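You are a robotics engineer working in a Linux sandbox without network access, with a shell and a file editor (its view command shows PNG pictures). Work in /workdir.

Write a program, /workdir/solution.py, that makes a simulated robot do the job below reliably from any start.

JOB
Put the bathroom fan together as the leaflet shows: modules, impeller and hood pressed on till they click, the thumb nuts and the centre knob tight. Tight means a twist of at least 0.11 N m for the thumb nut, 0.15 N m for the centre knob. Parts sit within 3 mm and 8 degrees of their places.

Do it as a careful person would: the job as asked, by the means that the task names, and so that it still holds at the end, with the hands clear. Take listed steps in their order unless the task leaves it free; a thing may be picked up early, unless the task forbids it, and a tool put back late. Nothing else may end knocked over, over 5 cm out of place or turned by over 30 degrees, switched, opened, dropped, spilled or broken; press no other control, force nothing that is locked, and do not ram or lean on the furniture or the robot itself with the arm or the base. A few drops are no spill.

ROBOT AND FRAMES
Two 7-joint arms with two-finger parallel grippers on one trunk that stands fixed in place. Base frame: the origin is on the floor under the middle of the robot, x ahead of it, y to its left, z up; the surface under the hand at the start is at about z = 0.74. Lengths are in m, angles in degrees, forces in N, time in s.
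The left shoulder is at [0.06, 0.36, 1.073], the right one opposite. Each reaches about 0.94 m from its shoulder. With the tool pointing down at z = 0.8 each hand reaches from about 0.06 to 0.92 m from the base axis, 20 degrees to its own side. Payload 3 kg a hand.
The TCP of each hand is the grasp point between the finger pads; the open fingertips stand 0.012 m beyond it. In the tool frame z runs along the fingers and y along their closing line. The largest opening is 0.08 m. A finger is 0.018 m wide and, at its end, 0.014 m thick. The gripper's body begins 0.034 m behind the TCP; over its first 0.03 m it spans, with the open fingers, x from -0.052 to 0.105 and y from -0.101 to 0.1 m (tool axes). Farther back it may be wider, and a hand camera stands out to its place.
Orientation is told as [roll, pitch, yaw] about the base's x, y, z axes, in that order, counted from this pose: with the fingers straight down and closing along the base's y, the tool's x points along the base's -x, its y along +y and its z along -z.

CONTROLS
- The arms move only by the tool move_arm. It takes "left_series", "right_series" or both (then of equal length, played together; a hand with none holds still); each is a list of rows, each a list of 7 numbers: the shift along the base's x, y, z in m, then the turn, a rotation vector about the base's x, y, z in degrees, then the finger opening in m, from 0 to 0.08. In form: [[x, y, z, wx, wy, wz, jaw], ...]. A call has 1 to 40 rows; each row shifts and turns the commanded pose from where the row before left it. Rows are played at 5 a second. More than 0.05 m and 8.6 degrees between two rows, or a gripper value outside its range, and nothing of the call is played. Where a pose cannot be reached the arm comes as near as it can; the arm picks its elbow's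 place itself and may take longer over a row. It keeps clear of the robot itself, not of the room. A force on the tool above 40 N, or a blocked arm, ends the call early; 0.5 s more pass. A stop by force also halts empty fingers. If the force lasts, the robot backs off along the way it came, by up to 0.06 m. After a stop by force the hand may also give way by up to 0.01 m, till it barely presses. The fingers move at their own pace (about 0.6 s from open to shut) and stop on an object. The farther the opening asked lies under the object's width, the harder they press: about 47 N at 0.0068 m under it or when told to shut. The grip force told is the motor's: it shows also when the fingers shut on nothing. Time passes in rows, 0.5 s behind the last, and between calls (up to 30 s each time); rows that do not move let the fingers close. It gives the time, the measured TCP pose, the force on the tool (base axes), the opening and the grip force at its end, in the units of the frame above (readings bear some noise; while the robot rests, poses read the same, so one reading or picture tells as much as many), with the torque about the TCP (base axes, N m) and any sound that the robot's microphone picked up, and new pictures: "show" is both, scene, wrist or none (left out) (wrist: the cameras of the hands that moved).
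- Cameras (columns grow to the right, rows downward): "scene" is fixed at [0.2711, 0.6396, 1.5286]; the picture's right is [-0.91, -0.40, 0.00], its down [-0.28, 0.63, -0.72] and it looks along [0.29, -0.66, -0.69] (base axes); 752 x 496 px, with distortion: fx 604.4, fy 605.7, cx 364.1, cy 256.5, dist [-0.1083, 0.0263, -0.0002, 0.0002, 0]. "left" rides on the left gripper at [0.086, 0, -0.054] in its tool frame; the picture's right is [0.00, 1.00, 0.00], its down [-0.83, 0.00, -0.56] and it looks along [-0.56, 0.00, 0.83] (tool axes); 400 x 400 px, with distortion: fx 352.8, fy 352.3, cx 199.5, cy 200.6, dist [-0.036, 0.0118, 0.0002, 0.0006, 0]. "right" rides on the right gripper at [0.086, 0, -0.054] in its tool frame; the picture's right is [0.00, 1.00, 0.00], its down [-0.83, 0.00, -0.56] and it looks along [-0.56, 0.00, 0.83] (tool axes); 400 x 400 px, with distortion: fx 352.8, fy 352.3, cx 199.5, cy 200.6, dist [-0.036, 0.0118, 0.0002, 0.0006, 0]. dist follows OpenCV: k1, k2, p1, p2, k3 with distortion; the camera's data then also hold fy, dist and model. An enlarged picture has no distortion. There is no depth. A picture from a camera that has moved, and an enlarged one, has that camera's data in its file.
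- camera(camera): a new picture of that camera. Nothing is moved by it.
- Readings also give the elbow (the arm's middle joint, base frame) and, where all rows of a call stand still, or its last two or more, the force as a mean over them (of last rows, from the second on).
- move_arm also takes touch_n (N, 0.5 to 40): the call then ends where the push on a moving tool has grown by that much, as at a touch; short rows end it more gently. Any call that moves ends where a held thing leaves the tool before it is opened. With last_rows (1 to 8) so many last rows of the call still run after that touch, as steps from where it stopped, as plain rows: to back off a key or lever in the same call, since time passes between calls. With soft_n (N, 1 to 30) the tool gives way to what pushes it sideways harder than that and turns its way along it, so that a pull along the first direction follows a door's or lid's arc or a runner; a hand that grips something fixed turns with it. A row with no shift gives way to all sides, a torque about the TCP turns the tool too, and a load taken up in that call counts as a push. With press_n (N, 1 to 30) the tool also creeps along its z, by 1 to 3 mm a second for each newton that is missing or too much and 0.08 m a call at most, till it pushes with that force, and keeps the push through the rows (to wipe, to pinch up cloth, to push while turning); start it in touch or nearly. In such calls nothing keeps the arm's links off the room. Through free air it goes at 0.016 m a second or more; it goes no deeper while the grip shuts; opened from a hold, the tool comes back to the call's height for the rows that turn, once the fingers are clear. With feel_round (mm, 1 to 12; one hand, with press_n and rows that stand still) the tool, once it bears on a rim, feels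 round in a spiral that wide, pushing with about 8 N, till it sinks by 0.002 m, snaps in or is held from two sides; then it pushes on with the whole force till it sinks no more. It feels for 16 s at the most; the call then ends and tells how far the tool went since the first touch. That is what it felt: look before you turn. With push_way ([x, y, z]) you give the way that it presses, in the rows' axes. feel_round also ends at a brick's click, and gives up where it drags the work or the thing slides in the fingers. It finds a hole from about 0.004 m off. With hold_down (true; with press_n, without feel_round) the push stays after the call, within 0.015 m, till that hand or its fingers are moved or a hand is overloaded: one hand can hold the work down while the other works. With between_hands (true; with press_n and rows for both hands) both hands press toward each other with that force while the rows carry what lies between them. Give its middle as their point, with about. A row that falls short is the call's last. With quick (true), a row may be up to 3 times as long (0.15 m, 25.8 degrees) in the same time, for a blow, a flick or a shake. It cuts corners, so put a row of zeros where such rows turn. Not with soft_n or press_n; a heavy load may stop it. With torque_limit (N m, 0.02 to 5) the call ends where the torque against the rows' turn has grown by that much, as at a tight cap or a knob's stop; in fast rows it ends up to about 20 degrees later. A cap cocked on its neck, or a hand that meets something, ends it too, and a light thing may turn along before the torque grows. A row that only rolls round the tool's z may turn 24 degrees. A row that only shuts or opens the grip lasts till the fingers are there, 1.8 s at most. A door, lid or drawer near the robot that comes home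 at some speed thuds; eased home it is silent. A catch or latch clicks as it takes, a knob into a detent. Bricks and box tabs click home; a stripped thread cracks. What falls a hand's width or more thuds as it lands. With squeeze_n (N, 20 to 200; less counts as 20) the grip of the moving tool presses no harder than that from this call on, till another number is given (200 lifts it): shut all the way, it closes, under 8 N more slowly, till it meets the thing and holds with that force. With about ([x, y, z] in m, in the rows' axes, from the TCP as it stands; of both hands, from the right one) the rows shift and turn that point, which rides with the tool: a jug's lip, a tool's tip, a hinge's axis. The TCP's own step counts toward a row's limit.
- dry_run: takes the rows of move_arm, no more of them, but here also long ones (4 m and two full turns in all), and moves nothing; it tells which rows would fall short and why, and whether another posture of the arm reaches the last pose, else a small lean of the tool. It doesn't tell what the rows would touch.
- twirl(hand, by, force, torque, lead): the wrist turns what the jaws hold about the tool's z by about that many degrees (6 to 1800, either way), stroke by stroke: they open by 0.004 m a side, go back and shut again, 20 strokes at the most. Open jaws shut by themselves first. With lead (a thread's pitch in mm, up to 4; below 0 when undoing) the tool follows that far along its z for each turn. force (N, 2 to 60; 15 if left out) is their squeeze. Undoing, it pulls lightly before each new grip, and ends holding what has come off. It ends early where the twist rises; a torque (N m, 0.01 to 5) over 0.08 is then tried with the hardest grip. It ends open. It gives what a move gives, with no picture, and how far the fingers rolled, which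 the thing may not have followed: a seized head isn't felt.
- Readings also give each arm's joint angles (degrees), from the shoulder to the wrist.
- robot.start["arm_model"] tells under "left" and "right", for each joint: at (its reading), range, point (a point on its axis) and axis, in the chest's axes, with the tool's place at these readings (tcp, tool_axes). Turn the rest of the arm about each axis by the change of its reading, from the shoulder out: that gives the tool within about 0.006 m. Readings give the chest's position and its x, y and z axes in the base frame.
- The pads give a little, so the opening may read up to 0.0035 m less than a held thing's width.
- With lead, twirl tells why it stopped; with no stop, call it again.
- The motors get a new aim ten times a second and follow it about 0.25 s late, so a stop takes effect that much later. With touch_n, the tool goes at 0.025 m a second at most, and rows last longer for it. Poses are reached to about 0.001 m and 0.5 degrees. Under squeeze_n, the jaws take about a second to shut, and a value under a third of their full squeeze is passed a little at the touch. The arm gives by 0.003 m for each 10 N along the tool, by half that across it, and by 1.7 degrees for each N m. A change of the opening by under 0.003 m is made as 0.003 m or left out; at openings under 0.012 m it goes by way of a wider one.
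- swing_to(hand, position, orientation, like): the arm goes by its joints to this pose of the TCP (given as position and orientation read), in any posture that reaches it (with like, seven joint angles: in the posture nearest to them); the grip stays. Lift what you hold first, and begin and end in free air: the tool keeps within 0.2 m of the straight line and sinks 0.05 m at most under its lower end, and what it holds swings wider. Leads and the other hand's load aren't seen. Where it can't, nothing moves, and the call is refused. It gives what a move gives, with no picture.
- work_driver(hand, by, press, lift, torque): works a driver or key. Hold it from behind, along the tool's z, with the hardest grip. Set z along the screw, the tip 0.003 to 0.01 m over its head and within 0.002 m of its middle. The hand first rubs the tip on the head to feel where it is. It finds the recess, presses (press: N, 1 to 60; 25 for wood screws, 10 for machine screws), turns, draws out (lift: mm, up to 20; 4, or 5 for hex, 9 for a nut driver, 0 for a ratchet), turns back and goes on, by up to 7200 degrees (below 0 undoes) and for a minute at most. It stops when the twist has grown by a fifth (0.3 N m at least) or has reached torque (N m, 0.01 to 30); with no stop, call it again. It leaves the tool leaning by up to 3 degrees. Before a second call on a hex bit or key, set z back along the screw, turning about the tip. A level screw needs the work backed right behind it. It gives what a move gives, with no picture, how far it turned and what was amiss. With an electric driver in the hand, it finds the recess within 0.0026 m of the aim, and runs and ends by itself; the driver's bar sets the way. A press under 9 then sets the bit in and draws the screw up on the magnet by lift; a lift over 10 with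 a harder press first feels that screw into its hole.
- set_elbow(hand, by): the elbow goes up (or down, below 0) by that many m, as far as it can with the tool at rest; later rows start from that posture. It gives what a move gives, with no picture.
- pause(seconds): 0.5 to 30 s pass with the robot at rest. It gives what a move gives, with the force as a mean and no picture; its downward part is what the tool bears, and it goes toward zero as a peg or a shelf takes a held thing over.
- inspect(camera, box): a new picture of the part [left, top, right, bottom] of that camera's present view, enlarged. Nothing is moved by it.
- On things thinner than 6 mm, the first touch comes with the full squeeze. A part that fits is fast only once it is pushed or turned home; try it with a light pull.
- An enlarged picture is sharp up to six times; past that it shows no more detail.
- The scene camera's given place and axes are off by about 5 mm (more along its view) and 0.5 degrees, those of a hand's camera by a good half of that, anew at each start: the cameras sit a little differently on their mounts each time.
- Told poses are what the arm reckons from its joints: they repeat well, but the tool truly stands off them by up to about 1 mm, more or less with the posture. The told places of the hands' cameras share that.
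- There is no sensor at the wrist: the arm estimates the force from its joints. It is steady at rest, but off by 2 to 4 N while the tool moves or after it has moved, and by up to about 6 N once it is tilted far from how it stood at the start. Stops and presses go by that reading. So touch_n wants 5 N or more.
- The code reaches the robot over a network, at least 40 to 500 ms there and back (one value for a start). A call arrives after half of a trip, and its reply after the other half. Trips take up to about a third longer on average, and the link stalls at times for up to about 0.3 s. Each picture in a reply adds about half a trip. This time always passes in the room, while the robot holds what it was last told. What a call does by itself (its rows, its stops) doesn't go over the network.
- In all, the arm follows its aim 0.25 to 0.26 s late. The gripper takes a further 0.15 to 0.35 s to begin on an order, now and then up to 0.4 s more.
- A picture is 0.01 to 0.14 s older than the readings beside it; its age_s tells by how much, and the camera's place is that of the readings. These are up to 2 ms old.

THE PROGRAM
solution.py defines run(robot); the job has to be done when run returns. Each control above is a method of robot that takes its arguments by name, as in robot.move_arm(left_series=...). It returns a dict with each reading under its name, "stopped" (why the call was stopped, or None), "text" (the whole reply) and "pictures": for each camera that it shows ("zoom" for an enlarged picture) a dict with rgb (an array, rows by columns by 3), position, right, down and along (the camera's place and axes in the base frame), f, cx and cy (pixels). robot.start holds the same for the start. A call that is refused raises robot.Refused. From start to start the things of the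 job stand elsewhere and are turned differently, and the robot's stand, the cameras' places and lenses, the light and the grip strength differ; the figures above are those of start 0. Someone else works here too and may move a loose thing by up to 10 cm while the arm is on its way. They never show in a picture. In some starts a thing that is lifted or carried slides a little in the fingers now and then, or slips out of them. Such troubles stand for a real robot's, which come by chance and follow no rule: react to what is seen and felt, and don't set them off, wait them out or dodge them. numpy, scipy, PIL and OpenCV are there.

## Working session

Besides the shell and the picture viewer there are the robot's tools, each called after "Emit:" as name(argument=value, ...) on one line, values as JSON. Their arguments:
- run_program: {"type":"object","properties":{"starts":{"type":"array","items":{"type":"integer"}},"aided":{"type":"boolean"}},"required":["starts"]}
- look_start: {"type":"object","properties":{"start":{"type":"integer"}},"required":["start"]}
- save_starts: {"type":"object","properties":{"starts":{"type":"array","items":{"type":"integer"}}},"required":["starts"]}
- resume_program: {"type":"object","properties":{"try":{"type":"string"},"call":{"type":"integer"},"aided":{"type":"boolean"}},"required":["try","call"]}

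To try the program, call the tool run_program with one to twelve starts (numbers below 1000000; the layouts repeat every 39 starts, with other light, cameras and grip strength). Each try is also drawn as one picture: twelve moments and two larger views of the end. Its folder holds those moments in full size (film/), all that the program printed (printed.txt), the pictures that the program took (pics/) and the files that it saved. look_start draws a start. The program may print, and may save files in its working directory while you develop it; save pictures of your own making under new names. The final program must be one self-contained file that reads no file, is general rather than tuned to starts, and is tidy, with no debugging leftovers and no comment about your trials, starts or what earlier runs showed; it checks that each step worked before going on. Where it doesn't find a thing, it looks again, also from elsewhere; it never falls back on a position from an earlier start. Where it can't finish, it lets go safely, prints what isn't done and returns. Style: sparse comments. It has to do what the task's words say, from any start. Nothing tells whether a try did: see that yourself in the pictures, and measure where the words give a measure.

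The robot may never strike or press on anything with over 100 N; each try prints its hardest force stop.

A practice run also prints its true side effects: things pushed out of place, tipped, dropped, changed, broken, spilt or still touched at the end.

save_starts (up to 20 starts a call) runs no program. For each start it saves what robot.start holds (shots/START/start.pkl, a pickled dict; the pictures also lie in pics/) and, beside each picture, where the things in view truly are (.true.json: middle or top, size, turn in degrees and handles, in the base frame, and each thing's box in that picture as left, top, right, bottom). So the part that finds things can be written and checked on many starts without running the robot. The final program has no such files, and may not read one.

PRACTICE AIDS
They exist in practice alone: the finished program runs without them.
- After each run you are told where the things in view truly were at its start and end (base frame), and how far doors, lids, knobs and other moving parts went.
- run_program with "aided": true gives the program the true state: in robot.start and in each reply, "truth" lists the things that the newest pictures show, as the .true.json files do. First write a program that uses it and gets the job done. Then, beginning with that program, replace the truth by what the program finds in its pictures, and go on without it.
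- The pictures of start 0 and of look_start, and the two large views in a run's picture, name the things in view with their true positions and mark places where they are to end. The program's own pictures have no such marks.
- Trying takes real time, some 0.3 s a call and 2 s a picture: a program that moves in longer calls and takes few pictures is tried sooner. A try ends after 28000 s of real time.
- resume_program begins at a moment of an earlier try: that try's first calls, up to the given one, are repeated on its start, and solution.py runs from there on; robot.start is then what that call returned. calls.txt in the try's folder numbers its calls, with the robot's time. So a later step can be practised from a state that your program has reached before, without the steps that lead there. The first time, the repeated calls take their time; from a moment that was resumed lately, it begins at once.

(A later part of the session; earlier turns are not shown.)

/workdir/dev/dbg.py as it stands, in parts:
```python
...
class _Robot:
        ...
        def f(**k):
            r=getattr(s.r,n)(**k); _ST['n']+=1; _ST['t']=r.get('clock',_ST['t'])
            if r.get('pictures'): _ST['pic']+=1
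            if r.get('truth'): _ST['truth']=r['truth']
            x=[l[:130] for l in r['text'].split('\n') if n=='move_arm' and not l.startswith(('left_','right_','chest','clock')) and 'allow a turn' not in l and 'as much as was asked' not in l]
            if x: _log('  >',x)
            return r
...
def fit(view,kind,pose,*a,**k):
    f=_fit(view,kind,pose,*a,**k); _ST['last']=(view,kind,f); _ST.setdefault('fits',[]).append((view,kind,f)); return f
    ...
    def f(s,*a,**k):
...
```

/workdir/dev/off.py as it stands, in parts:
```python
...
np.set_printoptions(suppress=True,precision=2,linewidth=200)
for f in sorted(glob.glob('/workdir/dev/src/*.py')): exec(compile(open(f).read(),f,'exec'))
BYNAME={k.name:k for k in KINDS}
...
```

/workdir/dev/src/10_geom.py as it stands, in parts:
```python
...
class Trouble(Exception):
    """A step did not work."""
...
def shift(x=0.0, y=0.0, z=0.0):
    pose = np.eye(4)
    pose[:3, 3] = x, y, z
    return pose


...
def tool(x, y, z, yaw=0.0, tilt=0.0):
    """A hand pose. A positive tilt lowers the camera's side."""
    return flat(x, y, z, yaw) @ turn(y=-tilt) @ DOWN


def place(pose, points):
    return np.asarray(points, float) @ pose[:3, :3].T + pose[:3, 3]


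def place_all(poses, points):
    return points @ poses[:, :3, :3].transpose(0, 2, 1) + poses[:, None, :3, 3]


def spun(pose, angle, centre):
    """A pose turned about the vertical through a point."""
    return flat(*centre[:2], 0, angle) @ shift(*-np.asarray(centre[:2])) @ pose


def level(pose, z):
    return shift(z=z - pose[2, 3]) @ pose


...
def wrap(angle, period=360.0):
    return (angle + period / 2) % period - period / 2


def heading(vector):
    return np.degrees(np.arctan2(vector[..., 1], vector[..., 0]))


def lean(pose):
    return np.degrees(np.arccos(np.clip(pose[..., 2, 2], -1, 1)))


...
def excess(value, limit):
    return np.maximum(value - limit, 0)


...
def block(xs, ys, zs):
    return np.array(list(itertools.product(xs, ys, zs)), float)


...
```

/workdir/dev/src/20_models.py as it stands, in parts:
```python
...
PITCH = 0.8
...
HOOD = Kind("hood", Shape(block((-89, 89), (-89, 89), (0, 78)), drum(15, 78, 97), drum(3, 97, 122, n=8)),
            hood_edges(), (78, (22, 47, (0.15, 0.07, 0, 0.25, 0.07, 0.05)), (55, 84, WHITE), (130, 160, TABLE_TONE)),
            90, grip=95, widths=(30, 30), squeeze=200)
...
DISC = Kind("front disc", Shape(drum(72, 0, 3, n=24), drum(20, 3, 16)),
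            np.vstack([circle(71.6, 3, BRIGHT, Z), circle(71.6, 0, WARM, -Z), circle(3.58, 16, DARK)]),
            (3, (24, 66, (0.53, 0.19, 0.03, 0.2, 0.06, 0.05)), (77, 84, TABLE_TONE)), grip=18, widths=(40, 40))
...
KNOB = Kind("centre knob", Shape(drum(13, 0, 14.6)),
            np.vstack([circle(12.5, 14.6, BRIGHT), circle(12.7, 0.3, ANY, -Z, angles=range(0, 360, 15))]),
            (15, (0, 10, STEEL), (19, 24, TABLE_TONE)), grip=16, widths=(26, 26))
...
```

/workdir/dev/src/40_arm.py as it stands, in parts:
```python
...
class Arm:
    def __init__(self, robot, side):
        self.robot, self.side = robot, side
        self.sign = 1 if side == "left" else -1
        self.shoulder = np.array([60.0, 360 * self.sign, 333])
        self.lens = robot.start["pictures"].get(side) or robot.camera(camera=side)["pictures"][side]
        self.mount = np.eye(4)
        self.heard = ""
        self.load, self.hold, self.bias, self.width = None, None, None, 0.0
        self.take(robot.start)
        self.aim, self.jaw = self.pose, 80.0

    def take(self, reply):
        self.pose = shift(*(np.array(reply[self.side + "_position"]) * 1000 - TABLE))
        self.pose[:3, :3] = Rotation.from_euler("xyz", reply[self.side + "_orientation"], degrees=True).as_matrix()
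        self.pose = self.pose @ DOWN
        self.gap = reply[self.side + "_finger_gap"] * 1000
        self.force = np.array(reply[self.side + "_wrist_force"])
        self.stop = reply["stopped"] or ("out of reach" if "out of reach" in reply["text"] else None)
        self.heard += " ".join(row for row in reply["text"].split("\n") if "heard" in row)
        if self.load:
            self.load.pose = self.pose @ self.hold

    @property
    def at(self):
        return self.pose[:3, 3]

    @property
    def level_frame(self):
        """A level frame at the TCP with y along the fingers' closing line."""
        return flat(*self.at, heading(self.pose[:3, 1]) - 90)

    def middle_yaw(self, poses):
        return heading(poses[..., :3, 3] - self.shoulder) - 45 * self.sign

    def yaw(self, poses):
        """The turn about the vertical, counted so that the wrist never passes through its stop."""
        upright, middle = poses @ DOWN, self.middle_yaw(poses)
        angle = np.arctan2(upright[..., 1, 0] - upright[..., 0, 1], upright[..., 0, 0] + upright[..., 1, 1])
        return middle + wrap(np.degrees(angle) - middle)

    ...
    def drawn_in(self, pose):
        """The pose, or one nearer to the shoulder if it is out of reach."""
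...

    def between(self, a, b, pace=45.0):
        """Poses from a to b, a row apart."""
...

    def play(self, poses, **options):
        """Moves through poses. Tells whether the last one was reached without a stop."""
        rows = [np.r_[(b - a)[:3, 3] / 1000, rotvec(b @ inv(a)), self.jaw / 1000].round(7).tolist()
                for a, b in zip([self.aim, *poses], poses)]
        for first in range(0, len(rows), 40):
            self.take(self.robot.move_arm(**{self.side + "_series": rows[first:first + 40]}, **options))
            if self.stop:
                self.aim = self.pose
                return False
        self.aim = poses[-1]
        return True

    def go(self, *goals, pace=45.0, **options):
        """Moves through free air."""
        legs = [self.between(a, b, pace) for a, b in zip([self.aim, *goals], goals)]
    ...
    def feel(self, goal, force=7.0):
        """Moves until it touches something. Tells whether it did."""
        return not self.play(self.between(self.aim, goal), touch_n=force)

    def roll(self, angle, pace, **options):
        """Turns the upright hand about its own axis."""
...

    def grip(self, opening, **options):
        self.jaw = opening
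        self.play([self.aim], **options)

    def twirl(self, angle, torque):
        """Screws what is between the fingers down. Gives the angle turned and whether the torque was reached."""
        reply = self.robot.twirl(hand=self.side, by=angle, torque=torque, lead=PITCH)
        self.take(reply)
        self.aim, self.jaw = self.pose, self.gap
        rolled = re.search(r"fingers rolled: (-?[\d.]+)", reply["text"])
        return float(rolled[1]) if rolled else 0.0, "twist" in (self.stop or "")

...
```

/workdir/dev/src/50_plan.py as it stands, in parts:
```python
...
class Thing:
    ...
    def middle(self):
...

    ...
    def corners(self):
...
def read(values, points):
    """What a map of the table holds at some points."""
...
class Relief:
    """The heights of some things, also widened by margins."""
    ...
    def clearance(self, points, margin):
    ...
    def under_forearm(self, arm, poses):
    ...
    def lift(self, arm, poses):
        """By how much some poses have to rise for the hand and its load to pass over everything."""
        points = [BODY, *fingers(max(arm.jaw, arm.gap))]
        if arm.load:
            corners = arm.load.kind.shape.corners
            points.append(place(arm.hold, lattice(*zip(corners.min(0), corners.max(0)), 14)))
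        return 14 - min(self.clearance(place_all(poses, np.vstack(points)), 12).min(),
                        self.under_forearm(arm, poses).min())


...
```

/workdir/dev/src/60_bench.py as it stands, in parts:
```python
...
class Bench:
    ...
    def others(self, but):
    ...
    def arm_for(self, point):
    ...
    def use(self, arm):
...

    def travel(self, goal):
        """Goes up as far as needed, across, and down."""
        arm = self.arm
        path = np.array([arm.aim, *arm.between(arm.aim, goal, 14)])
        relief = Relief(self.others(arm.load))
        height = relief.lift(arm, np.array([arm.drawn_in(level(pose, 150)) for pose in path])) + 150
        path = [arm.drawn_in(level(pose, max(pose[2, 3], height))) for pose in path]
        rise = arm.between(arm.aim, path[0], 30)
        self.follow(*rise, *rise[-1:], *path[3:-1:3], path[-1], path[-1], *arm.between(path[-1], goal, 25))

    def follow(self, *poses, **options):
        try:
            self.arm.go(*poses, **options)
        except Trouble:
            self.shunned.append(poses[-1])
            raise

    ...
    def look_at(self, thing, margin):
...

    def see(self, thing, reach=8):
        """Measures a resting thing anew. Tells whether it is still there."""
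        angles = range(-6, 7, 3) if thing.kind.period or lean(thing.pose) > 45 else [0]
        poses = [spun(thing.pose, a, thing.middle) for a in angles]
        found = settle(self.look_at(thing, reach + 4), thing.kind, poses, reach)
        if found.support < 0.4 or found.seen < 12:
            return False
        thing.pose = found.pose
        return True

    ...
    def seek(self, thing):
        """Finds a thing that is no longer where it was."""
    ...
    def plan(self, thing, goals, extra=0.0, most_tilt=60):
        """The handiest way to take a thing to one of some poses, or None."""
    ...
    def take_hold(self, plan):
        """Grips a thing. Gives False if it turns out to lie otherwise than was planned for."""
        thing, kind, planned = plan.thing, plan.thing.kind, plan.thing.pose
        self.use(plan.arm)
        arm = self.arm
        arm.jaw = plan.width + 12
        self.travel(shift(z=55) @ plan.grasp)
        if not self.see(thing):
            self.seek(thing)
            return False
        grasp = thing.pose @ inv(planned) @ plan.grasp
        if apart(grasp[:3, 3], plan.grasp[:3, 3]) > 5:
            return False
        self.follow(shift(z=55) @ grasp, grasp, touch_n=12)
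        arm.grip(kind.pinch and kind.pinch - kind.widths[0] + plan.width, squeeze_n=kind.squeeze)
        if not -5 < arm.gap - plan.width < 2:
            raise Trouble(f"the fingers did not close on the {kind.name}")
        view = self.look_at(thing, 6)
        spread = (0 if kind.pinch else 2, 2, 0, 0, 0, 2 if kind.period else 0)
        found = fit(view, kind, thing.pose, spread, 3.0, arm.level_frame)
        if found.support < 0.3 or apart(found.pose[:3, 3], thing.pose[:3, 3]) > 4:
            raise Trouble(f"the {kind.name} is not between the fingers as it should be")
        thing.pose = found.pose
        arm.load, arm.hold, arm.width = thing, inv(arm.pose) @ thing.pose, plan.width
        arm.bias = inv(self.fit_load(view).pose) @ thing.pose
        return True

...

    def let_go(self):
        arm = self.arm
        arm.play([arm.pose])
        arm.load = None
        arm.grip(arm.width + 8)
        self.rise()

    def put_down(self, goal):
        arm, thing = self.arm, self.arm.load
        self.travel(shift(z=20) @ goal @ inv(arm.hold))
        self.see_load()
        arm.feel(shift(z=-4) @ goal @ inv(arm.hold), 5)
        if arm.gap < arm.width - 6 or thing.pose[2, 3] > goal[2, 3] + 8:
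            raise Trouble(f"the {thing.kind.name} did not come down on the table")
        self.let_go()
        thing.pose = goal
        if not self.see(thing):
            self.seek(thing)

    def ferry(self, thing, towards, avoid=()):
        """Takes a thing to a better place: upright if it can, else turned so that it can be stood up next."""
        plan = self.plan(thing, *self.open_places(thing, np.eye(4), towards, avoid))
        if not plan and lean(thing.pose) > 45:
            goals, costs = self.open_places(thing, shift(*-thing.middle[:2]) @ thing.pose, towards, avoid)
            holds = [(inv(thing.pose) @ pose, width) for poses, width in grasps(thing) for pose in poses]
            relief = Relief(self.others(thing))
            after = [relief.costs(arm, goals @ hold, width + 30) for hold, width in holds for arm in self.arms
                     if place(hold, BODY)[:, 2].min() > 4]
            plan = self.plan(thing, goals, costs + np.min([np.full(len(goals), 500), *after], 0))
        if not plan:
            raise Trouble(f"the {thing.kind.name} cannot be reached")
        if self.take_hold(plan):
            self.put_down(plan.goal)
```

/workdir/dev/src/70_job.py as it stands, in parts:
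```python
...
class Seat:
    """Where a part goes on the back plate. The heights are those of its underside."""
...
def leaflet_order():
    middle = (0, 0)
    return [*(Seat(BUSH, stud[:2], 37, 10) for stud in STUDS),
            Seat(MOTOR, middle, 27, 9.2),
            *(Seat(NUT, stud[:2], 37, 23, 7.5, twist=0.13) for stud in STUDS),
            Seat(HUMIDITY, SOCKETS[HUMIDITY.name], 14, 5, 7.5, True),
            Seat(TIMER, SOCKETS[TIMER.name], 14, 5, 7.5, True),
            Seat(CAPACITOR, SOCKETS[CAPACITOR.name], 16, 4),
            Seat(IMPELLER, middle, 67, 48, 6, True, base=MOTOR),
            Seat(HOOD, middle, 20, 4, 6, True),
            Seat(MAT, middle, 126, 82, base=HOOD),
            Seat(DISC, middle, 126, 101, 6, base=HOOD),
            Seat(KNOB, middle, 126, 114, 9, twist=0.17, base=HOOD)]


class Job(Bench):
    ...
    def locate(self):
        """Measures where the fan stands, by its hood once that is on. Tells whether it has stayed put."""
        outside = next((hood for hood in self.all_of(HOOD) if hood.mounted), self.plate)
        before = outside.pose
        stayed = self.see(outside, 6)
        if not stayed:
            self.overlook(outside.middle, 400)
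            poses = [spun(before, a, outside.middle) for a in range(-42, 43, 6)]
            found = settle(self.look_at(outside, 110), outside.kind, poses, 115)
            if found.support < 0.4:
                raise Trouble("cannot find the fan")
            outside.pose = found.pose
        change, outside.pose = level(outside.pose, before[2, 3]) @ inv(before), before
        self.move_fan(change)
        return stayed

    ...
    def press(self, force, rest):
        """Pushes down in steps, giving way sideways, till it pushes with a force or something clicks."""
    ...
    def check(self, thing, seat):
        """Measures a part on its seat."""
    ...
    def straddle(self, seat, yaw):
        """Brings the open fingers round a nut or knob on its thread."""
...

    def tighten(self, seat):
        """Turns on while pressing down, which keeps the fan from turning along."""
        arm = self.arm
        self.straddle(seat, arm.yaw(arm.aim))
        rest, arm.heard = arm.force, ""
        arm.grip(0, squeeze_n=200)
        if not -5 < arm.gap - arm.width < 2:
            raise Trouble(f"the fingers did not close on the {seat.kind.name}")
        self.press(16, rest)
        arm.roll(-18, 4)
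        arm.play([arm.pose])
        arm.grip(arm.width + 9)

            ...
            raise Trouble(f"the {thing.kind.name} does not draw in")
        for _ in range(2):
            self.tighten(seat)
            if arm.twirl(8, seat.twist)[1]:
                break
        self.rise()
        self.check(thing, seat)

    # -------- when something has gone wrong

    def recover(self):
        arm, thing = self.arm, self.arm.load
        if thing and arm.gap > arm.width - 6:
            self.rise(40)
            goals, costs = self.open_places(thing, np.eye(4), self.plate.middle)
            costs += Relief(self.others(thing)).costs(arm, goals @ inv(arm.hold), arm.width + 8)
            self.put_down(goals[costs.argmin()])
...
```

```bash
cd /workdir && for s in 0 6; do echo "=== $s"; grep -v "identify\|scan\|stops so far" runs/030_start$s/log.txt | grep "install\|feel\|press\|take_hold True\|!!\|see_load hold" | cut -c1-150 | head -100; done
```

```text
=== 0
 104.4 #85  install ======== rubber bush
 137.3 #99   take_hold True hold [-0.3  0.7 13.5] bias [ 0.1 -0.3 -0.4] 1.7 gap 13.9
 140.9 #102    see_load hold [-1.6  0.7 14.6] seen [-1.6  0.7 14.6] lean 0.6 gap 13.9 err[-0.3  1.5 -1. ] tilt1
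 146.7 #104    feel False z 22.8 part 8.2 F[ 0.8 -1.2  4.4] gap 14.2
 148.7 #106    press z 22.8 part 8.2 F[-0.6  0.7 10.5] gap 14.2 
 152.5 #111  install ======== rubber bush
 167.7 #117    !! take_hold the rubber bush is not between the fingers as it should be
 167.7 #117   !! install the rubber bush is not between the fingers as it should be
 170.8 #119  install ======== rubber bush
 178.4 #124    !! take_hold the rubber bush is not between the fingers as it should be
 178.4 #124   !! install the rubber bush is not between the fingers as it should be
 181.3 #126  install ======== rubber bush
 189.0 #131    !! take_hold the rubber bush is not between the fingers as it should be
 189.0 #131   !! install the rubber bush is not between the fingers as it should be
 192.2 #133  install ======== rubber bush
 199.6 #138   take_hold True hold [ 0.5  0.3 13.8] bias [ 0.3 -0.5 -1. ] 2.3 gap 15.2
 203.7 #141    see_load hold [-1.8 -0.2 15.2] seen [-1.8 -0.2 15.2] lean 0.8 gap 15.2 err[-0.4 -1.7 -1.4] tilt0
 208.9 #143    feel False z 22.9 part 7.6 F[-2.3 -0.9  2. ] gap 15.8
 213.1 #147    press z 20.2 part 4.9 F[ 0.5 -2.   8.4] gap 15.8 
 216.8 #152  install ======== rubber bush
 233.7 #158   take_hold True hold [-2.4 -0.4 14.6] bias [ 0.  -0.1  0.1] 1.0 gap 14.5
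 237.8 #161    see_load hold [-2.4 -0.4 14.6] seen [-3.4  0.2 14.9] lean 0.2 gap 14.5 err[ 0.1  0.3 -0.1] tilt1
 242.9 #163    feel False z 22.4 part 7.6 F[-0.1 -0.4  4.1] gap 14.9
 244.9 #165    press z 22.3 part 7.5 F[ 1.4 -0.7  9.9] gap 14.9 
 248.4 #170  install ======== motor
 261.9 #177   take_hold True hold [-0.6  0.7 28.3] bias [ 0.1  0.  -0.2] 0.2 gap 41.3
 265.2 #179    see_load hold [-0.6  0.7 28.3] seen [-1.   0.5 27.9] lean 0.2 gap 41.3 err[-0.6  0.8 -0.1] tilt0
 269.4 #181    feel False z 36.3 part 8.0 F[-1.2 -1.2  5.7] gap 41.3
 270.5 #182    press z 36.3 part 8.0 F[-2.4 -1.7  9.2] gap 41.3 
 274.2 #187  install ======== thumb nut
 284.1 #192   take_hold True hold [-0.7  0.7 14.4] bias [ 0.2  0.2 -0.5] 2.2 gap 17.8
 287.0 #193    !! insert the right hand was stopped: stopped in row 7 (right hand): the held thing left the tool; the commanded pose is now the measur
 287.0 #193   !! install the right hand was stopped: stopped in row 7 (right hand): the held thing left the tool; the commanded pose is now the measur
 292.6 #198  install ======== thumb nut
 303.0 #203   take_hold True hold [ 0.6  0.5 13.8] bias [ 0.   0.2 -0.4] 1.9 gap 18.8
 307.5 #206    see_load hold [ 0.6  0.5 13.8] seen [ 0.4  1.3 14.2] lean 0.1 gap 18.8 err[-0.5 -0.1  0.2] tilt179
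 312.1 #208    feel True z 41.4 part 27.6 F[3.1 0.9 0. ] gap 18.2
 315.2 #211    press z 41.4 part 27.6 F[-0.4  0.7  9.4] gap 18.2 
 527.0 #231    press z 38.6 part 0.0 F[-1.4 -0.8 14.5] gap 17.8 
 545.4 #239  install ======== thumb nut
 560.3 #245   take_hold True hold [-0.5 -0.1 13.8] bias [ 0.1 -0.9 -0.9] 2.3 gap 18.8
 562.7 #246    !! insert the left hand was stopped: stopped in row 4 (left hand): the held thing left the tool; the commanded pose is now the measured
 562.7 #246   !! install the left hand was stopped: stopped in row 4 (left hand): the held thing left the tool; the commanded pose is now the measured
 568.4 #251  install ======== thumb nut
 578.5 #256   take_hold True hold [-0.1  0.  14.5] bias [ 0.3 -0.9 -0.9] 2.2 gap 18.8
 582.0 #259    see_load hold [-0.1  0.  14.5] seen [-0.4  0.3 14.4] lean 0.2 gap 18.8 err[ 0.  -0.6  0.2] tilt0
 586.7 #261    feel True z 41.7 part 27.2 F[-0.9 -1.3  0.6] gap 17.8
 589.8 #264    press z 41.6 part 27.1 F[ 0.  -0.6  8.7] gap 17.8 
 808.4 #285    press z 39.6 part 0.0 F[-2.5  0.2 15.8] gap 17.8 
 826.3 #293  install ======== thumb nut
 841.7 #299   take_hold True hold [-0.3 -0.1 15. ] bias [ 0.3 -0.9 -0.9] 2.0 gap 18.8
 844.8 #300    !! insert the left hand was stopped: out of reach
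 844.8 #300   !! install the left hand was stopped: out of reach
 848.5 #303    see_load hold [-0.3 -0.1 15. ] seen [-0.2  0.3 15.6] lean 0.1 gap 18.5 err[-0.7 -1.4 -0.3] tilt0
 851.1 #304    feel True z 14.7 part -0.3 F[-0.9 -1.1 -0.8] gap 18.5
 854.8 #308  install ======== thumb nut
 870.0 #314   take_hold True hold [ 0.1  0.6 14.2] bias [ 0.   0.  -0.2] 1.9 gap 17.8
 873.7 #317    see_load hold [ 0.1  0.6 14.2] seen [ 0.7  0.8 13.3] lean 0.1 gap 17.8 err[-0.8 -0.2 -0.9] tilt0
 878.4 #319    feel True z 41.2 part 27.0 F[2.2 0.6 0.4] gap 17.8
 881.5 #322    press z 41.2 part 27.0 F[-0.6 -0.1 11.3] gap 17.8 
1091.4 #341    press z 39.2 part 0.0 F[-0.5 -1.7 14.7] gap 17.8 
1107.5 #352    press z 38.6 part 0.0 F[-0.6 -0.9 15. ] gap 17.8 
1126.0 #360    !! check the thumb nut does not sit as it should
1126.0 #360   !! install the thumb nut does not sit as it should
1129.7 #362  install ======== thumb nut
1156.5 #371    press z 39.4 part 0.0 F[-1.6 -1.7 14.2] gap 17.8 
1173.0 #382    press z 38.5 part 0.0 F[-0.9 -0.4 14.6] gap 18.8 
1191.4 #390  install ======== humidity module
1213.7 #400   take_hold True hold [-21.3   0.7  23.8] bias [-0.1  0.2 -0.1] 0.3 gap 35.0
1220.1 #402    see_load hold [-22.3   0.6  22.3] seen [-22.3   0.6  22.3] lean 0.4 gap 35.0 err[-1.7  1.8  2.2] tilt0
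1222.5 #403    feel True z 32.8 part 1.9 F[0.8 2.9 2.1] gap 35.0
1236.9 #412   take_hold True hold [-0.2  0.7 33. ] bias [ 0.5 -0.  -0.2] 0.7 gap 21.1
1242.3 #415    see_load hold [-0.2  0.7 33. ] seen [-0.5  0.5 33. ] lean 0.2 gap 21.1 err[-0.5  0.9 -0.2] tilt0
1246.8 #417    feel True z 43.2 part 10.2 F[ 0.9 -0.2 -2.7] gap 21.1
1252.0 #422    press z 39.3 part 6.3 F[ 2.7  0.4 18.7] gap 21.1 heard: snap
1255.7 #427  install ======== timer module
1273.0 #433    !! take_hold the timer module is not between the fingers as it should be
1273.0 #433   !! install the timer module is not between the fingers as it should be
1276.4 #435  install ======== timer module
1284.4 #440    !! take_hold the timer module is not between the fingers as it should be
1284.4 #440   !! install the timer module is not between the fingers as it should be
1288.0 #442  install ======== timer module
1295.8 #447    !! take_hold the timer module is not between the fingers as it should be
1295.8 #447   !! install the timer module is not between the fingers as it should be
1299.3 #449  install ======== timer module
1307.4 #454    !! take_hold the timer module is not between the fingers as it should be
1307.4 #454   !! install the timer module is not between the fingers as it should be
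1310.5 #456  install ======== timer module
1318.6 #461    !! take_hold the timer module is not between the fingers as it should be
1318.6 #461   !! install the timer module is not between the fingers as it should be
1322.1 #463  install ======== timer module
1330.0 #468    !! take_hold the timer module is not between the fingers as it should be
1330.0 #468   !! install the timer module is not between the fingers as it should be
=== 6
  70.2 #57  install ======== rubber bush
  82.4 #63    !! take_hold the rubber bush is not between the fingers as it should be
  82.4 #63   !! install the rubber bush is not between the fingers as it should be
  84.6 #65  install ======== rubber bush
  91.4 #70   take_hold True hold [ 0.2 -0.4 13.4] bias [ 0.4 -0.9 -0.6] 0.9 gap 12.5
  94.1 #73    see_load hold [ 0.2 -0.4 13.4] seen [-0.7 -0.4 13.8] lean 0.2 gap 12.5 err[ 0.5 -0.4  0.3] tilt0
  98.3 #75    feel True z 23.3 part 9.9 F[0.  0.5 0.3] gap 14.8
 100.5 #78    press z 23.3 part 9.9 F[ 1.  -0.8  8.4] gap 14.8 
 103.7 #83  install ======== rubber bush
 111.2 #88   take_hold True hold [ 0.3 -0.  13.4] bias [ 0.3 -0.5 -0.4] 0.9 gap 13.3
 111.7 #89    !! insert the left hand was stopped: stopped in row 1 (left hand): the held thing left the tool; the commanded pose is now the measured 
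 111.7 #89   !! install the left hand was stopped: stopped in row 1 (left hand): the held thing left the tool; the commanded pose is now the measured 
 114.5 #92    see_load hold [ 0.3 -0.  13.4] seen [-0.5 -0.  13.7] lean 0.1 gap 12.5 err[-0.1 -0.2 -0. ] tilt0
 116.3 #93    feel True z 12.9 part -0.5 F[ 0.2  1.3 -0.5] gap 12.5
 119.2 #97  install ======== rubber bush
 125.6 #102   take_hold True hold [ 0.  -0.3 13.2] bias [ 0.3 -1.1 -1. ] 1.7 gap 13.7
 128.3 #105    see_load hold [-2.  -0.8 14.3] seen [-2.  -0.8 14.3] lean 0.2 gap 13.7 err[-0.1 -2.1 -1.6] tilt0
 131.3 #107    feel True z 49.5 part 35.2 F[-0.8  1.4  0.2] gap 13.7
 132.9 #110    see_load hold [-2.  -0.8 14.3] seen [-2.9 -0.7 13.2] lean 0.2 gap 13.7 err[-1.1 -2.4 -2.9] tilt2
 136.0 #112    feel True z 47.8 part 33.5 F[-1.  -0.1 -0.6] gap 13.7
 137.6 #115    see_load hold [-2.  -0.8 14.3] seen [-2.7 -0.6 13.1] lean 0.3 gap 13.7 err[-0.9 -2.5 -3.3] tilt3
 140.7 #117    feel True z 46.7 part 32.4 F[-0.1 -0.3 -1.5] gap 14.0
 142.3 #120    see_load hold [-2.5 -0.4 12.1] seen [-2.5 -0.4 12.1] lean 0.7 gap 13.7 err[-0.2 -2.9 -2.2] tilt3
 145.3 #122    feel True z 46.0 part 33.8 F[0.2 2.  0.4] gap 13.7
 146.9 #125    see_load hold [-2.5 -0.4 12.1] seen [-2.7 -0.6 11.6] lean 0.2 gap 13.7 err[-0.2 -3.3 -2.8] tilt3
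 149.9 #127    feel True z 45.8 part 33.6 F[ 0.  -0.2 -1.8] gap 13.7
 151.6 #130    see_load hold [-2.5 -0.4 12.1] seen [-2.8 -0.4 10.9] lean 0.1 gap 13.7 err[-0.5 -2.9 -2.9] tilt4
 154.7 #132    feel True z 45.0 part 32.8 F[-0.7  1.2 -1.4] gap 13.7
 156.3 #135    see_load hold [-6.  -0.5 12.4] seen [-6.  -0.5 12.4] lean 1.4 gap 13.7 err[-0.3 -7.4 -6. ] tilt5
 159.5 #137    feel True z 42.7 part 30.4 F[-0.1  0.5 -2.1] gap 13.7
 161.1 #140    see_load hold [-6.  -0.5 12.4] seen [-7.2 -0.5 12.5] lean 0.2 gap 13.7 err[-0.3 -7.7 -5.9] tilt7
 164.3 #142    feel True z 42.2 part 29.9 F[-0.4  0.4  0.6] gap 13.7
 164.3 #142    !! insert the rubber bush does not go on
 164.3 #142   !! install the rubber bush does not go on
 167.6 #145    see_load hold [-7.9 -0.5 13.4] seen [-7.9 -0.5 13.4] lean 1.2 gap 13.7 err[ 2.8 -9.3 -7.5] tilt8
 169.4 #146    feel True z 12.4 part -0.9 F[-0.2  1.2 -1. ] gap 13.7
 172.1 #150  install ======== rubber bush
 178.5 #155   take_hold True hold [-0.2 -0.7 13.3] bias [ 0.5 -1.  -1. ] 2.9 gap 14.8
 181.2 #158    see_load hold [-2.1 -0.5 14.6] seen [-2.1 -0.5 14.6] lean 1.0 gap 14.8 err[ 0.2 -2.  -1. ] tilt0
 185.0 #160    feel True z 28.5 part 13.9 F[-0.4  0.3 -1. ] gap 13.7
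 187.0 #163    see_load hold [-2.4 -0.5 18. ] seen [-2.4 -0.5 18. ] lean 0.5 gap 13.7 err[ 0.1 -0.3 -0.7] tilt6
 191.2 #165    feel True z 28.3 part 10.4 F[ 0.1  0.9 -2.1] gap 13.7
 193.5 #168    press z 28.3 part 10.4 F[ 0.3 -0.6  8.9] gap 13.7 
 196.5 #173  install ======== rubber bush
 205.2 #178    !! take_hold the rubber bush is not between the fingers as it should be
 205.2 #178   !! install the rubber bush is not between the fingers as it should be
 207.3 #180  install ======== rubber bush
 213.8 #185   take_hold True hold [ 1.1 -0.6 14.1] bias [-0.1  0.  -0.5] 2.6 gap 13.7
 217.0 #188    see_load hold [ 1.1 -0.6 14.1] seen [-0.  -0.7 14.6] lean 0.4 gap 13.7 err[-0.1  0.3 -0.1] tilt0
 221.1 #190    feel True z 23.8 part 9.7 F[-1.2  2.2  0.4] gap 14.0
 224.9 #194    press z 22.5 part 8.4 F[-0.6  1.8  9.6] gap 14.0 
 227.8 #199  install ======== motor
 238.5 #206   take_hold True hold [-1.1 -0.5 28.1] bias [-1.3 -1.2 -1.2] 0.5 gap 41.3
 242.8 #208    see_load hold [-1.1 -0.5 28.1] seen [-2.  -0.1 27.8] lean 0.0 gap 41.3 err[-0.5 -0.9 -0.5] tilt0
 246.5 #210    feel True z 36.2 part 8.1 F[ 0.2  0.  -1.7] gap 41.3
 248.0 #212    press z 36.1 part 8.0 F[0.7 0.2 8.3] gap 41.3 
 251.2 #217  install ======== thumb nut
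 261.0 #222   take_hold True hold [ 0.6 -0.6 13.8] bias [-0.   0.  -0.2] 1.9 gap 17.9
 264.2 #225    see_load hold [ 0.6 -0.6 13.8] seen [ 0.3 -0.5 13.5] lean 0.2 gap 17.9 err[-0.8 -0.   0.2] tilt0
 267.7 #227    feel True z 41.2 part 27.4 F[ 1.1  0.  -1.3] gap 17.9
 270.0 #230    press z 41.2 part 27.4 F[0.7 1.2 9.7] gap 17.9 
 479.5 #249    press z 39.8 part 0.0 F[-0.9  1.5 14.2] gap 17.9 
 496.1 #257  install ======== thumb nut
 504.2 #262   take_hold True hold [ 1.8 -0.7 14.5] bias [-0.1  0.1 -0.2] 2.5 gap 18.3
 507.6 #265    see_load hold [ 1.8 -0.7 14.5] seen [ 1.7 -0.8 14.7] lean 0.4 gap 18.3 err[-0.  -0.   0.1] tilt0
 511.0 #267    feel True z 42.1 part 27.5 F[1.4 1.4 0.3] gap 17.9
 512.5 #269    press z 42.1 part 27.5 F[-0.2  0.7  8.9] gap 17.9 
 708.1 #289    press z 38.7 part 0.0 F[ 0.2 -0.4 15. ] gap 17.9 
 724.4 #297  install ======== thumb nut
 735.0 #302   take_hold True hold [ 4.3 -0.9 15. ] bias [-0.1  0.1 -0.3] 3.1 gap 18.3
 738.9 #305    see_load hold [ 6.8 -0.7 12.5] seen [ 6.8 -0.7 12.5] lean 3.8 gap 18.3 err[0.4 3.6 1.3] tilt0
 742.1 #307    feel True z 52.1 part 38.0 F[-0.6  2.5 -0.5] gap 17.9
 743.7 #310    see_load hold [ 4.  -0.6 14.2] seen [ 4.  -0.6 14.2] lean 1.9 gap 17.9 err[-0.3  0.   0.5] tilt2
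 747.0 #312    feel True z 42.9 part 28.2 F[-1.2  0.3  1.3] gap 17.9
 749.3 #315    press z 42.9 part 28.2 F[-1.7 -0.1  9.8] gap 17.9 
 948.1 #336    press z 39.3 part 0.0 F[-0.8  1.  15. ] gap 18.3 
 965.0 #344  install ======== humidity module
 982.5 #350   take_hold True hold [12.7  0.1 28.9] bias [-0.2 -1.6 -0.4] 0.9 gap 35.9
 989.2 #352    see_load hold [11.6 -0.6 29.9] seen [11.6 -0.6 29.9] lean 0.1 gap 35.9 err[-0.6 -1.6 -0.1] tilt0
 991.1 #353    feel True z 30.3 part -0.4 F[-0.5  2.2 -1. ] gap 35.9
1003.1 #362   take_hold True hold [ 0.1 -0.  32.5] bias [-0.6  0.1 -0.5] 0.3 gap 21.1
1008.2 #365    see_load hold [ 0.1 -0.  32.5] seen [ 0.6 -0.1 32.9] lean 0.2 gap 21.1 err[-1.  -0.7  0.3] tilt0
1011.4 #367    feel True z 43.4 part 10.9 F[-0.7  0.9 -0.8] gap 21.1
1015.9 #373    press z 38.6 part 6.1 F[ 1.9 -2.2 18.2] gap 21.1 heard: snap
1019.4 #378  install ======== timer module
1027.9 #383    !! take_hold the timer module is not between the fingers as it should be
1027.9 #383   !! install the timer module is not between the fingers as it should be
1030.4 #385  install ======== timer module
1037.0 #390   take_hold True hold [-21.   -0.5  24.5] bias [-0.1 -0.3  0.1] 0.3 gap 35.1
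1043.2 #392    see_load hold [-18.8   0.2  24.6] seen [-18.8   0.2  24.6] lean 0.8 gap 35.1 err[-0.5 -1.1  2.1] tilt0
1045.1 #393    feel True z 31.4 part 2.1 F[-1.7  2.2 -0.6] gap 35.1
1057.7 #402   take_hold True hold [ 0.2 -0.4 32.4] bias [ 0.4  0.1 -0.3] 0.5 gap 21.1
1061.8 #405    see_load hold [ 0.2 -0.4 32.4] seen [-0.  -0.3 32.3] lean 0.2 gap 21.1 err[-0.6  0.1  0.6] tilt1
1065.0 #407    feel True z 43.2 part 10.8 F[-0.7  0.8 -3.2] gap 21.1
1070.3 #414    press z 37.7 part 5.3 F[ 1.   0.5 23.4] gap 21.1 heard: snap
1073.6 #419  install ======== capacitor
1081.2 #424   take_hold True hold [-0.3 -0.9 34.1] bias [ 0.2 -0.6 -0.9] 1.0 gap 18.3
1083.8 #427    see_load hold [-0.3 -0.9 34.1] seen [-0.3 -0.7 34.5] lean 0.2 gap 18.3 err[-0.9  0.   0.3] tilt0
1087.4 #429    feel True z 37.7 part 3.6 F[-0.1 -0.6 -1.9] gap 18.3
1089.7 #432    press z 37.6 part 3.5 F[0.9 0.7 9.1] gap 18.3 
```

```bash
cd /workdir && python3 -c "
import pickle
s=pickle.load(open('shots/0/start.pkl','rb'))
for k in ('left','right'):
  m=s['arm_model'][k]
  print(k,m if not isinstance(m,dict) else '')
  if isinstance(m,dict):
    for a,b in m.items(): print(' ',a,b)
" | cut -c1-1500; grep -n -B6 -A3 "out of reach" runs/030_start0/log.txt | cut -c1-260 | head -30; grep -n "^30[01]\b\|^ *30[01][ :.]" runs/030_start0/calls.txt | cut -c1-400; cat tmp/plan.py | head -70
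```

```text
left 
  at [34.99, -12.43, 6.56, 136.11, 1.7, 56.25, 40.47]
  range [[-164.0, 164.0], [-99.0, 99.0], [-164.0, 164.0], [6.0, 174.0], [-164.0, 164.0], [-33.0, 179.0], [-209.0, 119.0]]
  point [[0.06, 0.36, 0.0], [0.06, 0.36, 0.0], [0.0043, 0.399, 0.3086], [0.0644, 0.3454, 0.3262], [0.3406, 0.1066, 0.1815], [0.3406, 0.1066, 0.1815], [0.4076, 0.0495, 0.0745]]
  axis [[0.0, 0.0, -1.0], [0.5735, 0.8192, 0.0], [0.1764, -0.1235, -0.9766], [0.6612, 0.7498, 0.0246], [-0.6326, 0.5396, 0.5555], [0.6489, 0.7609, 0.0], [0.0, 0.0001, 1.0]]
  slides [False, False, False, False, False, False, False]
  tcp [0.4076, 0.0495, -0.0255]
  tool_axes [[-1.0, -0.0002, 0.0], [-0.0002, 1.0, 0.0], [0.0, -0.0001, -1.0]]
right 
  at [4.52, -30.06, 4.49, 150.52, 2.62, 59.55, 7.09]
  range [[-164.0, 164.0], [-99.0, 99.0], [-164.0, 164.0], [6.0, 174.0], [-164.0, 164.0], [-33.0, 179.0], [-209.0, 119.0]]
  point [[0.06, -0.36, 0.0], [0.06, -0.36, 0.0], [-0.0978, -0.3725, 0.2735], [-0.0273, -0.3604, 0.3147], [0.342, -0.3107, 0.1907], [0.342, -0.3107, 0.1907], [0.4292, -0.2999, 0.0836]]
  axis [[0.0, 0.0, 1.0], [-0.0788, 0.9969, 0.0], [-0.4993, -0.0395, 0.8655], [-0.1461, 0.9885, -0.0392], [0.8549, 0.1062, -0.5077], [-0.1232, 0.9924, 0.0002], [-0.0011, 0.0001, -1.0]]
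  slides [False, False, False, False, False, False, False]
  tcp [0.4291, -0.2999, -0.0164]
  tool_axes [[-1.0, 0.0003, 0.0011], [0.0003, 1.0, 0.0001], [-0.0011, 0.0001, -1.0]]
211- 826.3 #293  install ======== thumb nut
212- 826.3 #293   take_hold thumb nut l[742.6 105.3  14. ] y-70 t0 cost 15
213- 836.3 #296    see thumb nut 0.88/82 [741.4 102.5   0. ] y0 l0 err[-0.6  0.5  0. ] tilt0
214- 841.7 #299   take_hold thumb nut 1.00/62 [741.4 102.8   0.9] y0 l2 err[-0.7  1.   0.9] tilt0
215- 841.7 #299   take_hold True hold [-0.3 -0.1 15. ] bias [ 0.3 -0.9 -0.9] 2.0 gap 18.8
216- 841.7 #299   insert l[ 568.8 -175.2   38. ] y-91 t0
217: 844.8 #300      > ['left hand out of reach, approached as far as the arm can: row 8 (row 8: joint 1 at its end (1 is at the shoulder); short by 0.02 m']
218: 844.8 #300    !! insert the left hand was stopped: out of reach
219: 844.8 #300   !! install the left hand was stopped: out of reach
220- 844.8 #300  recover RECOVER
221- 846.0 #301   put_down l[590.   50.3  15. ] y-70 t0
222- 848.5 #303    see_load thumb nut 0.98/61 [589.4  50.8  21. ] y-0 l2 err[-0.7 -0.  -0. ] tilt0
300:300 844.8 s move_arm
301:301 846.0 s move_arm
exec(open('/workdir/dev/off.py').read())
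from multiprocessing import Pool
class R:
    start=pickle.load(open('/workdir/shots/0/start.pkl','rb'))
def one(s):
    log=[]; t0=time.time()
    class J(Job):
        def travel(self,g): pass
        def overlook(self,*a): pass
        def locate(self): return True
        def gather(self,k): pass
        def take_hold(self,p):
            self.use(p.arm); self.arm.load=p.thing; self.arm.hold=inv(p.grasp)@p.thing.pose; self.last=p; return True
        def d(self,p): return f"{p.thing.kind.name.split()[-1][:3] if 'mod' not in p.thing.kind.name else p.thing.kind.name[:3]}{p.arm.side[0].upper()}{lean(p.grasp@DOWN):.0f}/{p.cost:.0f}"
        def put_down(self,g): self.arm.load.pose=g; self.arm.load=None; log.append('['+self.d(self.last)+']')
        def slide(self,st):
            p=self.plan_slide(st); log.append(f'SLIDE{st[:2].astype(int)}{p.cost:.0f}'); self.move_fan(shift(*st))
        def insert(self,seat,spin):
            self.arm.load.pose=self.goal(seat)@spin; self.arm.load=None
            if self.last.cost>25: log.append(self.d(self.last))
        def check(self,*a): pass
        def screw(self,s): pass
    j=J(R); j.arm=j.arms[0]
    j.things=[Thing(BYNAME[tname(t)],tpose(t)) for t in TRUTH[s] if 'leaf' not in t['name']]
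    if s==13: j.things.append(Thing(MOTOR,flat(600,400)))
    P=j.plate.pose
    j.things.append(Thing(LEAFLET,flat(P[0,3]+300,P[1,3])))
    if any((read(Relief([j.things[-1]]).wide[6],t.outline)>0).any() for t in j.things[:-1]): j.things[-1].pose=shift(60)@j.things[-1].pose
    j.inland=distances(chart([np.vstack([t.corners for t in j.things])])==0)
    for seat in j.seats:
        try: j.install(seat)
        except Exception as e: log.append('FAIL '+seat.kind.name+' '+repr(e)); seat.done=True
    return f"{s} {time.time()-t0:.0f}s "+' '.join(log)
for l in Pool(os.cpu_count()).map(one,[int(a) for a in sys.argv[1:]] or range(39)): print(l)
```

```bash
cd /workdir && cp -r dev/src dev/old/src_030 && python3 - <<'P'
import re
def sub(f,a,b,n=1):
    p='dev/src/'+f; s=open(p).read(); assert s.count(a)>=1,(f,a); open(p,'w').write(s.replace(a,b) if n==0 else s.replace(a,b,n))
# ---- arm
sub('40_arm.py',"""        self.load, self.hold, self.bias, self.width = None, None, None, 0.0
""","""        self.load, self.hold, self.width = None, None, 0.0
""")
sub('40_arm.py',"""        self.force = np.array(reply[self.side + "_wrist_force"])
""","""        self.force = np.array(reply[self.side + "_wrist_force"])
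        self.joints = np.array(reply[self.side + "_joint angles"])
""")
sub('40_arm.py',"""    @property
    def level_frame(self):""","""    @property
    def holding(self):
        return -6 < self.gap - self.width < 2

    @property
    def level_frame(self):""")
sub('40_arm.py',"""            if self.stop:
                self.aim = self.pose
                return False
""","""            if self.stop:
                self.aim = self.pose
                if "left the tool" not in self.stop or not self.holding:
                    return False
                # Rubber that yields in the grip is taken for a loss.
                rest = poses[np.argmin([norm(pose[:3, 3] - self.at) for pose in poses]):]
                return self.play(self.between(self.aim, rest[0]) + rest[1:], **options)
""")
sub('40_arm.py',"self.play(self.between(self.aim, goal), touch_n=force)","self.play(self.between(self.aim, goal, 2.2), touch_n=force)")
sub('40_arm.py',"""    def twirl(self, angle, torque):""","""    def twirl(self, angle, torque, force=15):""")
sub('40_arm.py',"by=angle, torque=torque, lead=PITCH)","by=angle, torque=torque, force=force, lead=PITCH)")
# ---- plan
sub('50_plan.py',"""        return 14 - min(self.clearance(place_all(poses, np.vstack(points)), 12).min(),
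                        self.under_forearm(arm, poses).min())""","""        return 14 - np.minimum(self.clearance(place_all(poses, np.vstack(points)), 12), self.under_forearm(arm, poses))""")
sub('50_plan.py','"""By how much some poses have to rise','"""By how much each of some poses has to rise')
# ---- bench
s=open('dev/src/60_bench.py').read()
a=s.index('    def travel(self, goal):'); b=s.index('    def follow(')
s=s[:a]+'''    def travel(self, goal):
        """Goes over whatever is in the way. A load is carried no higher than it has to be."""
        arm = self.arm
        path = np.array([arm.aim, *arm.between(arm.aim, goal, 14)])
        needed = 150 + Relief(self.others(arm.load)).lift(arm, np.array([arm.drawn_in(level(p, 150)) for p in path]))
        steps = np.arange(len(path))
        away = np.abs(steps - steps[:, None])
        heights = (needed - (12 if arm.load else 3) * excess(away, 3)).max(1)
        ends = np.maximum(path[0, 2, 3] - 12 * steps, path[-1, 2, 3] - 12 * steps[::-1]) if arm.load else path[:, 2, 3]
        path = [arm.drawn_in(level(pose, z)) for pose, z in zip(path, np.maximum(heights, ends))]
        rise = arm.between(arm.aim, path[0], 30)
        self.follow(*rise, rise[-1], *path[2:-1:2], path[-1], path[-1], *arm.between(path[-1], goal, 25))

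'''+s[b:]
a=s.index('        arm.grip(kind.pinch and'); b=s.index('    def let_go(')
s=s[:a]+'''        arm.width = plan.width
        arm.grip(kind.pinch and kind.pinch - kind.widths[0] + plan.width, squeeze_n=kind.squeeze)
        if not arm.holding:
            raise Trouble(f"the fingers did not close on the {kind.name}")
        across = arm.level_frame[:3, 1]
        thing.pose = shift(*across * (across @ (arm.at - thing.middle))) @ thing.pose
        arm.load, arm.hold = thing, inv(arm.pose) @ thing.pose
        return True

    def see_load(self, trust=1.0):
        """Measures how the load lies in the fingers, if it has slid further than the picture may err.

        Tells whether it was made out.
        """
        arm, thing = self.arm, self.arm.load
        if not arm.holding:
            raise Trouble(f"the {thing.kind.name} has slipped out")
        view, frame = self.look_at(thing, 10), arm.level_frame
        spread = (2, 0.4, 2, 0.2, 1.5, 2 if thing.kind.period else 0)
        found = fit(view, thing.kind, thing.pose, spread, 3.0, frame)
        if found.support < 0.6:
            starts = [shift(*frame[:3, :3] @ step) @ thing.pose for step in block((-5, 0, 5), [0], (-6, 0))]
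            found = max((fit(view, thing.kind, start, spread, 3.0, frame) for start in starts), key=lambda f: f.support)
        if found.support < 0.5:
            return False
        slid = place(found.pose, thing.kind.shape.middle * Z) - thing.middle
        sight = (thing.middle - view.pose[:3, 3]) / norm(thing.middle - view.pose[:3, 3])
        pose = found.pose
        if norm(np.cross(slid, sight)) < 1.4 * trust and norm(slid) < 3 * trust and lean(inv(thing.pose) @ pose) < 4:
            pose = spun(thing.pose, wrap(heading((pose @ inv(thing.pose))[:3, 0])), thing.middle)
            pose = shift(*(slid - sight * slid[2] / sight[2]) * 0.6) @ pose
        thing.pose, arm.hold = pose, inv(arm.pose) @ pose
        return True

'''+s[b:]
a=s.index('    def put_down('); b=s.index('    def ferry(')
s=s[:a]+'''    def put_down(self, goal):
        arm, thing = self.arm, self.arm.load
        self.travel(shift(z=16) @ goal @ inv(arm.hold))
        self.see_load()
        hand = goal @ inv(arm.hold)
        if lean(inv(hand) @ arm.pose) > 8:
            hand = level(arm.pose, arm.at[2] - thing.corners[:, 2].min())
        arm.feel(shift(z=-3) @ hand, 5)
        self.let_go()
        thing.pose = goal
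        if not self.see(thing):
            self.seek(thing)

'''+s[b:]
s=s.replace('''    def see(self, thing, reach=8):''','''    def see(self, thing, reach=8, least=0.45):''').replace("if found.support < 0.4 or found.seen < 12:","if found.support < least or found.seen < 12:")
open('dev/src/60_bench.py','w').write(s)
# ---- job
sub('70_job.py',"Seat(DISC, middle, 126, 101, 6, base=HOOD)","Seat(DISC, middle, 126, 100, 6, base=HOOD)")
sub('70_job.py',"Seat(KNOB, middle, 126, 114, 9, twist=0.17, base=HOOD)","Seat(KNOB, middle, 126, 116.5, 7.5, twist=0.17, base=HOOD)")
sub('70_job.py',"stayed = self.see(outside, 6)","stayed = self.see(outside, 6, 0.75)")
s=open('dev/src/70_job.py').read()
a=s.index('    def tighten('); b=s.index('    # -------- when something')
s=s[:a]+'''    def tighten(self, seat, angle):
        """Turns on while pressing down, which keeps the fan from turning along."""
        arm = self.arm
        self.straddle(seat, arm.middle_yaw(arm.aim))
        rest, arm.heard = arm.force, ""
        arm.grip(0, squeeze_n=200)
        if not arm.holding:
            raise Trouble(f"the fingers did not close on the {seat.kind.name}")
        self.press(16, rest)
        arm.roll(-angle, 4)
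        arm.play([arm.pose])
        arm.grip(arm.width + 9)

    def screw(self, seat):
        thing = seat.part
        self.use(self.arm_for(thing.middle))
        arm = self.arm
        arm.width = thing.kind.widths[0]
        arm.jaw = arm.width + 9
        above = tool(*thing.middle[:2], thing.pose[2, 3] + 75)
        self.travel(spun(above, arm.middle_yaw(above), thing.middle))
        self.locate()
        for _ in range(8):
            self.straddle(seat, arm.yaw(arm.aim))
            rolled, seated = arm.twirl(800, 0.06)
            thing.pose = level(thing.pose, max(seat.home, thing.pose[2, 3] - PITCH * rolled / 360))
            if seated:
                break
        else:
            raise Trouble(f"the {thing.kind.name} does not draw in")
        for angle in (16, 10, 6):
            self.tighten(seat, angle)
            if arm.twirl(10, seat.twist, 50)[1]:
                break
        else:
            raise Trouble(f"the {thing.kind.name} does not get tight")
        self.rise()
        self.check(thing, seat)

'''+s[b:]
open('dev/src/70_job.py','w').write(s)
P
grep -n "tighten\|twirl" runs/030_start6/log.txt | cut -c1-170 | head -40; grep -n "twirl" runs/030_start0/log.txt | cut -c1-170 | tail -12
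```

```text
245: 353.3 #239   twirl (800, 0.06) (760.0, False) [700.   22.8  44.4] y-111 None 
247: 413.3 #241   twirl (800, 0.06) (800.0, False) [698.5  20.6  40.9] y-192 None 
249: 475.2 #243   twirl (800, 0.06) (594.0, True) [702.4  23.   39. ] y-77  
250: 475.2 #244   tighten fan -96.0 rel 86 z 0.769
260: 483.0 #253   tighten fan -96.0 rel 70 z 0.769 tcp 39.5 
261: 495.2 #254   twirl (8, 0.13) (0.0, True) [701.1  20.9  39.6] y-95  
292: 588.4 #278   twirl (800, 0.06) (800.0, False) [625.4  80.7  42.2] y-151 None 
294: 649.2 #280   twirl (800, 0.06) (800.0, False) [625.4  80.9  40.8] y-231 None 
296: 703.1 #282   twirl (800, 0.06) (541.0, True) [624.9  81.4  38.8] y-193  
297: 703.1 #283   tighten fan -98.0 rel 106 z 0.769
308: 711.6 #293   tighten fan -98.0 rel 90 z 0.769 tcp 38.4 
309: 723.4 #294   twirl (8, 0.13) (0.0, True) [625.4  79.8  38.5] y-211  
349: 830.2 #325   twirl (800, 0.06) (800.0, False) [608.3 -13.8  41.7] y-2 None 
351: 890.3 #327   twirl (800, 0.06) (800.0, False) [608.4 -14.5  40.9] y-82 None 
353: 943.0 #329   twirl (800, 0.06) (518.0, True) [607.6 -13.4  40.4] y-30  
354: 943.0 #330   tighten fan -100.0 rel -143 z 0.769
365: 951.6 #340   tighten fan -100.0 rel -151 z 0.769 tcp 38.6 
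366: 964.0 #341   twirl (8, 0.13) (0.0, True) [608.1 -12.6  38.8] y-55  
649:1300.6 #549   twirl (800, 0.06) (711.0, False) [641.6  31.1 138.4] y-245 None heard: snap
651:1365.2 #551   twirl (800, 0.06) (720.0, False) [641.3  31.3 138.3] y-245 None heard: snap
653:1430.9 #553   twirl (800, 0.06) (540.0, False) [642.1  31.4 136.1] y-245 None heard: snap
655:1470.9 #555   twirl (800, 0.06) (155.0, True) [641.   31.4 135.6] y-182  heard: snap
656:1470.9 #556   tighten fan -100.0 rel 154 z 0.865
667:1479.5 #566   tighten fan -100.0 rel 140 z 0.865 tcp 135.0 
668:1484.8 #567   twirl (8, 0.17) (8.0, False) [642.9  29.6 135.1] y-208 None 
669:1484.8 #568   tighten fan -100.0 rel 140 z 0.865
680:1493.1 #578   tighten fan -100.0 rel 134 z 0.865 tcp 134.4 
681:1505.6 #579   twirl (8, 0.17) (0.0, True) [641.5  29.2 134.6] y-226  
202: 675.3 #274   twirl (800, 0.06) (800.0, False) [551.3 -83.1  42.9] y-5 None 
203: 745.6 #276   twirl (800, 0.06) (800.0, False) [552.2 -83.6  40.3] y-85 None 
204: 801.2 #278   twirl (800, 0.06) (542.0, True) [552.5 -83.2  39.8] y-41  
208: 825.1 #290   twirl (8, 0.13) (0.0, True) [552.8 -81.2  39.3] y-61  
240: 949.7 #331   twirl (800, 0.06) (800.0, False) [ 566.5 -176.5   41.1] y-15 None 
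241:1020.5 #333   twirl (800, 0.06) (800.0, False) [ 567.2 -176.    41.3] y-94 None 
242:1085.3 #335   twirl (800, 0.06) (542.0, True) [ 568.7 -176.3   39.1] y-58  
246:1101.4 #346   twirl (8, 0.13) (8.0, False) [ 568.4 -175.3   38.9] y-83 None 
250:1124.7 #357   twirl (8, 0.13) (0.0, True) [ 567.4 -176.6   38.2] y-102  
258:1151.5 #366   twirl (800, 0.06) (29.0, True) [ 566.3 -176.2   38.2] y35  
262:1166.8 #376   twirl (8, 0.13) (8.0, False) [ 567.2 -176.4   38.6] y10 None 
266:1190.2 #387   twirl (8, 0.13) (0.0, True) [ 566.8 -176.9   36.6] y-10  
```

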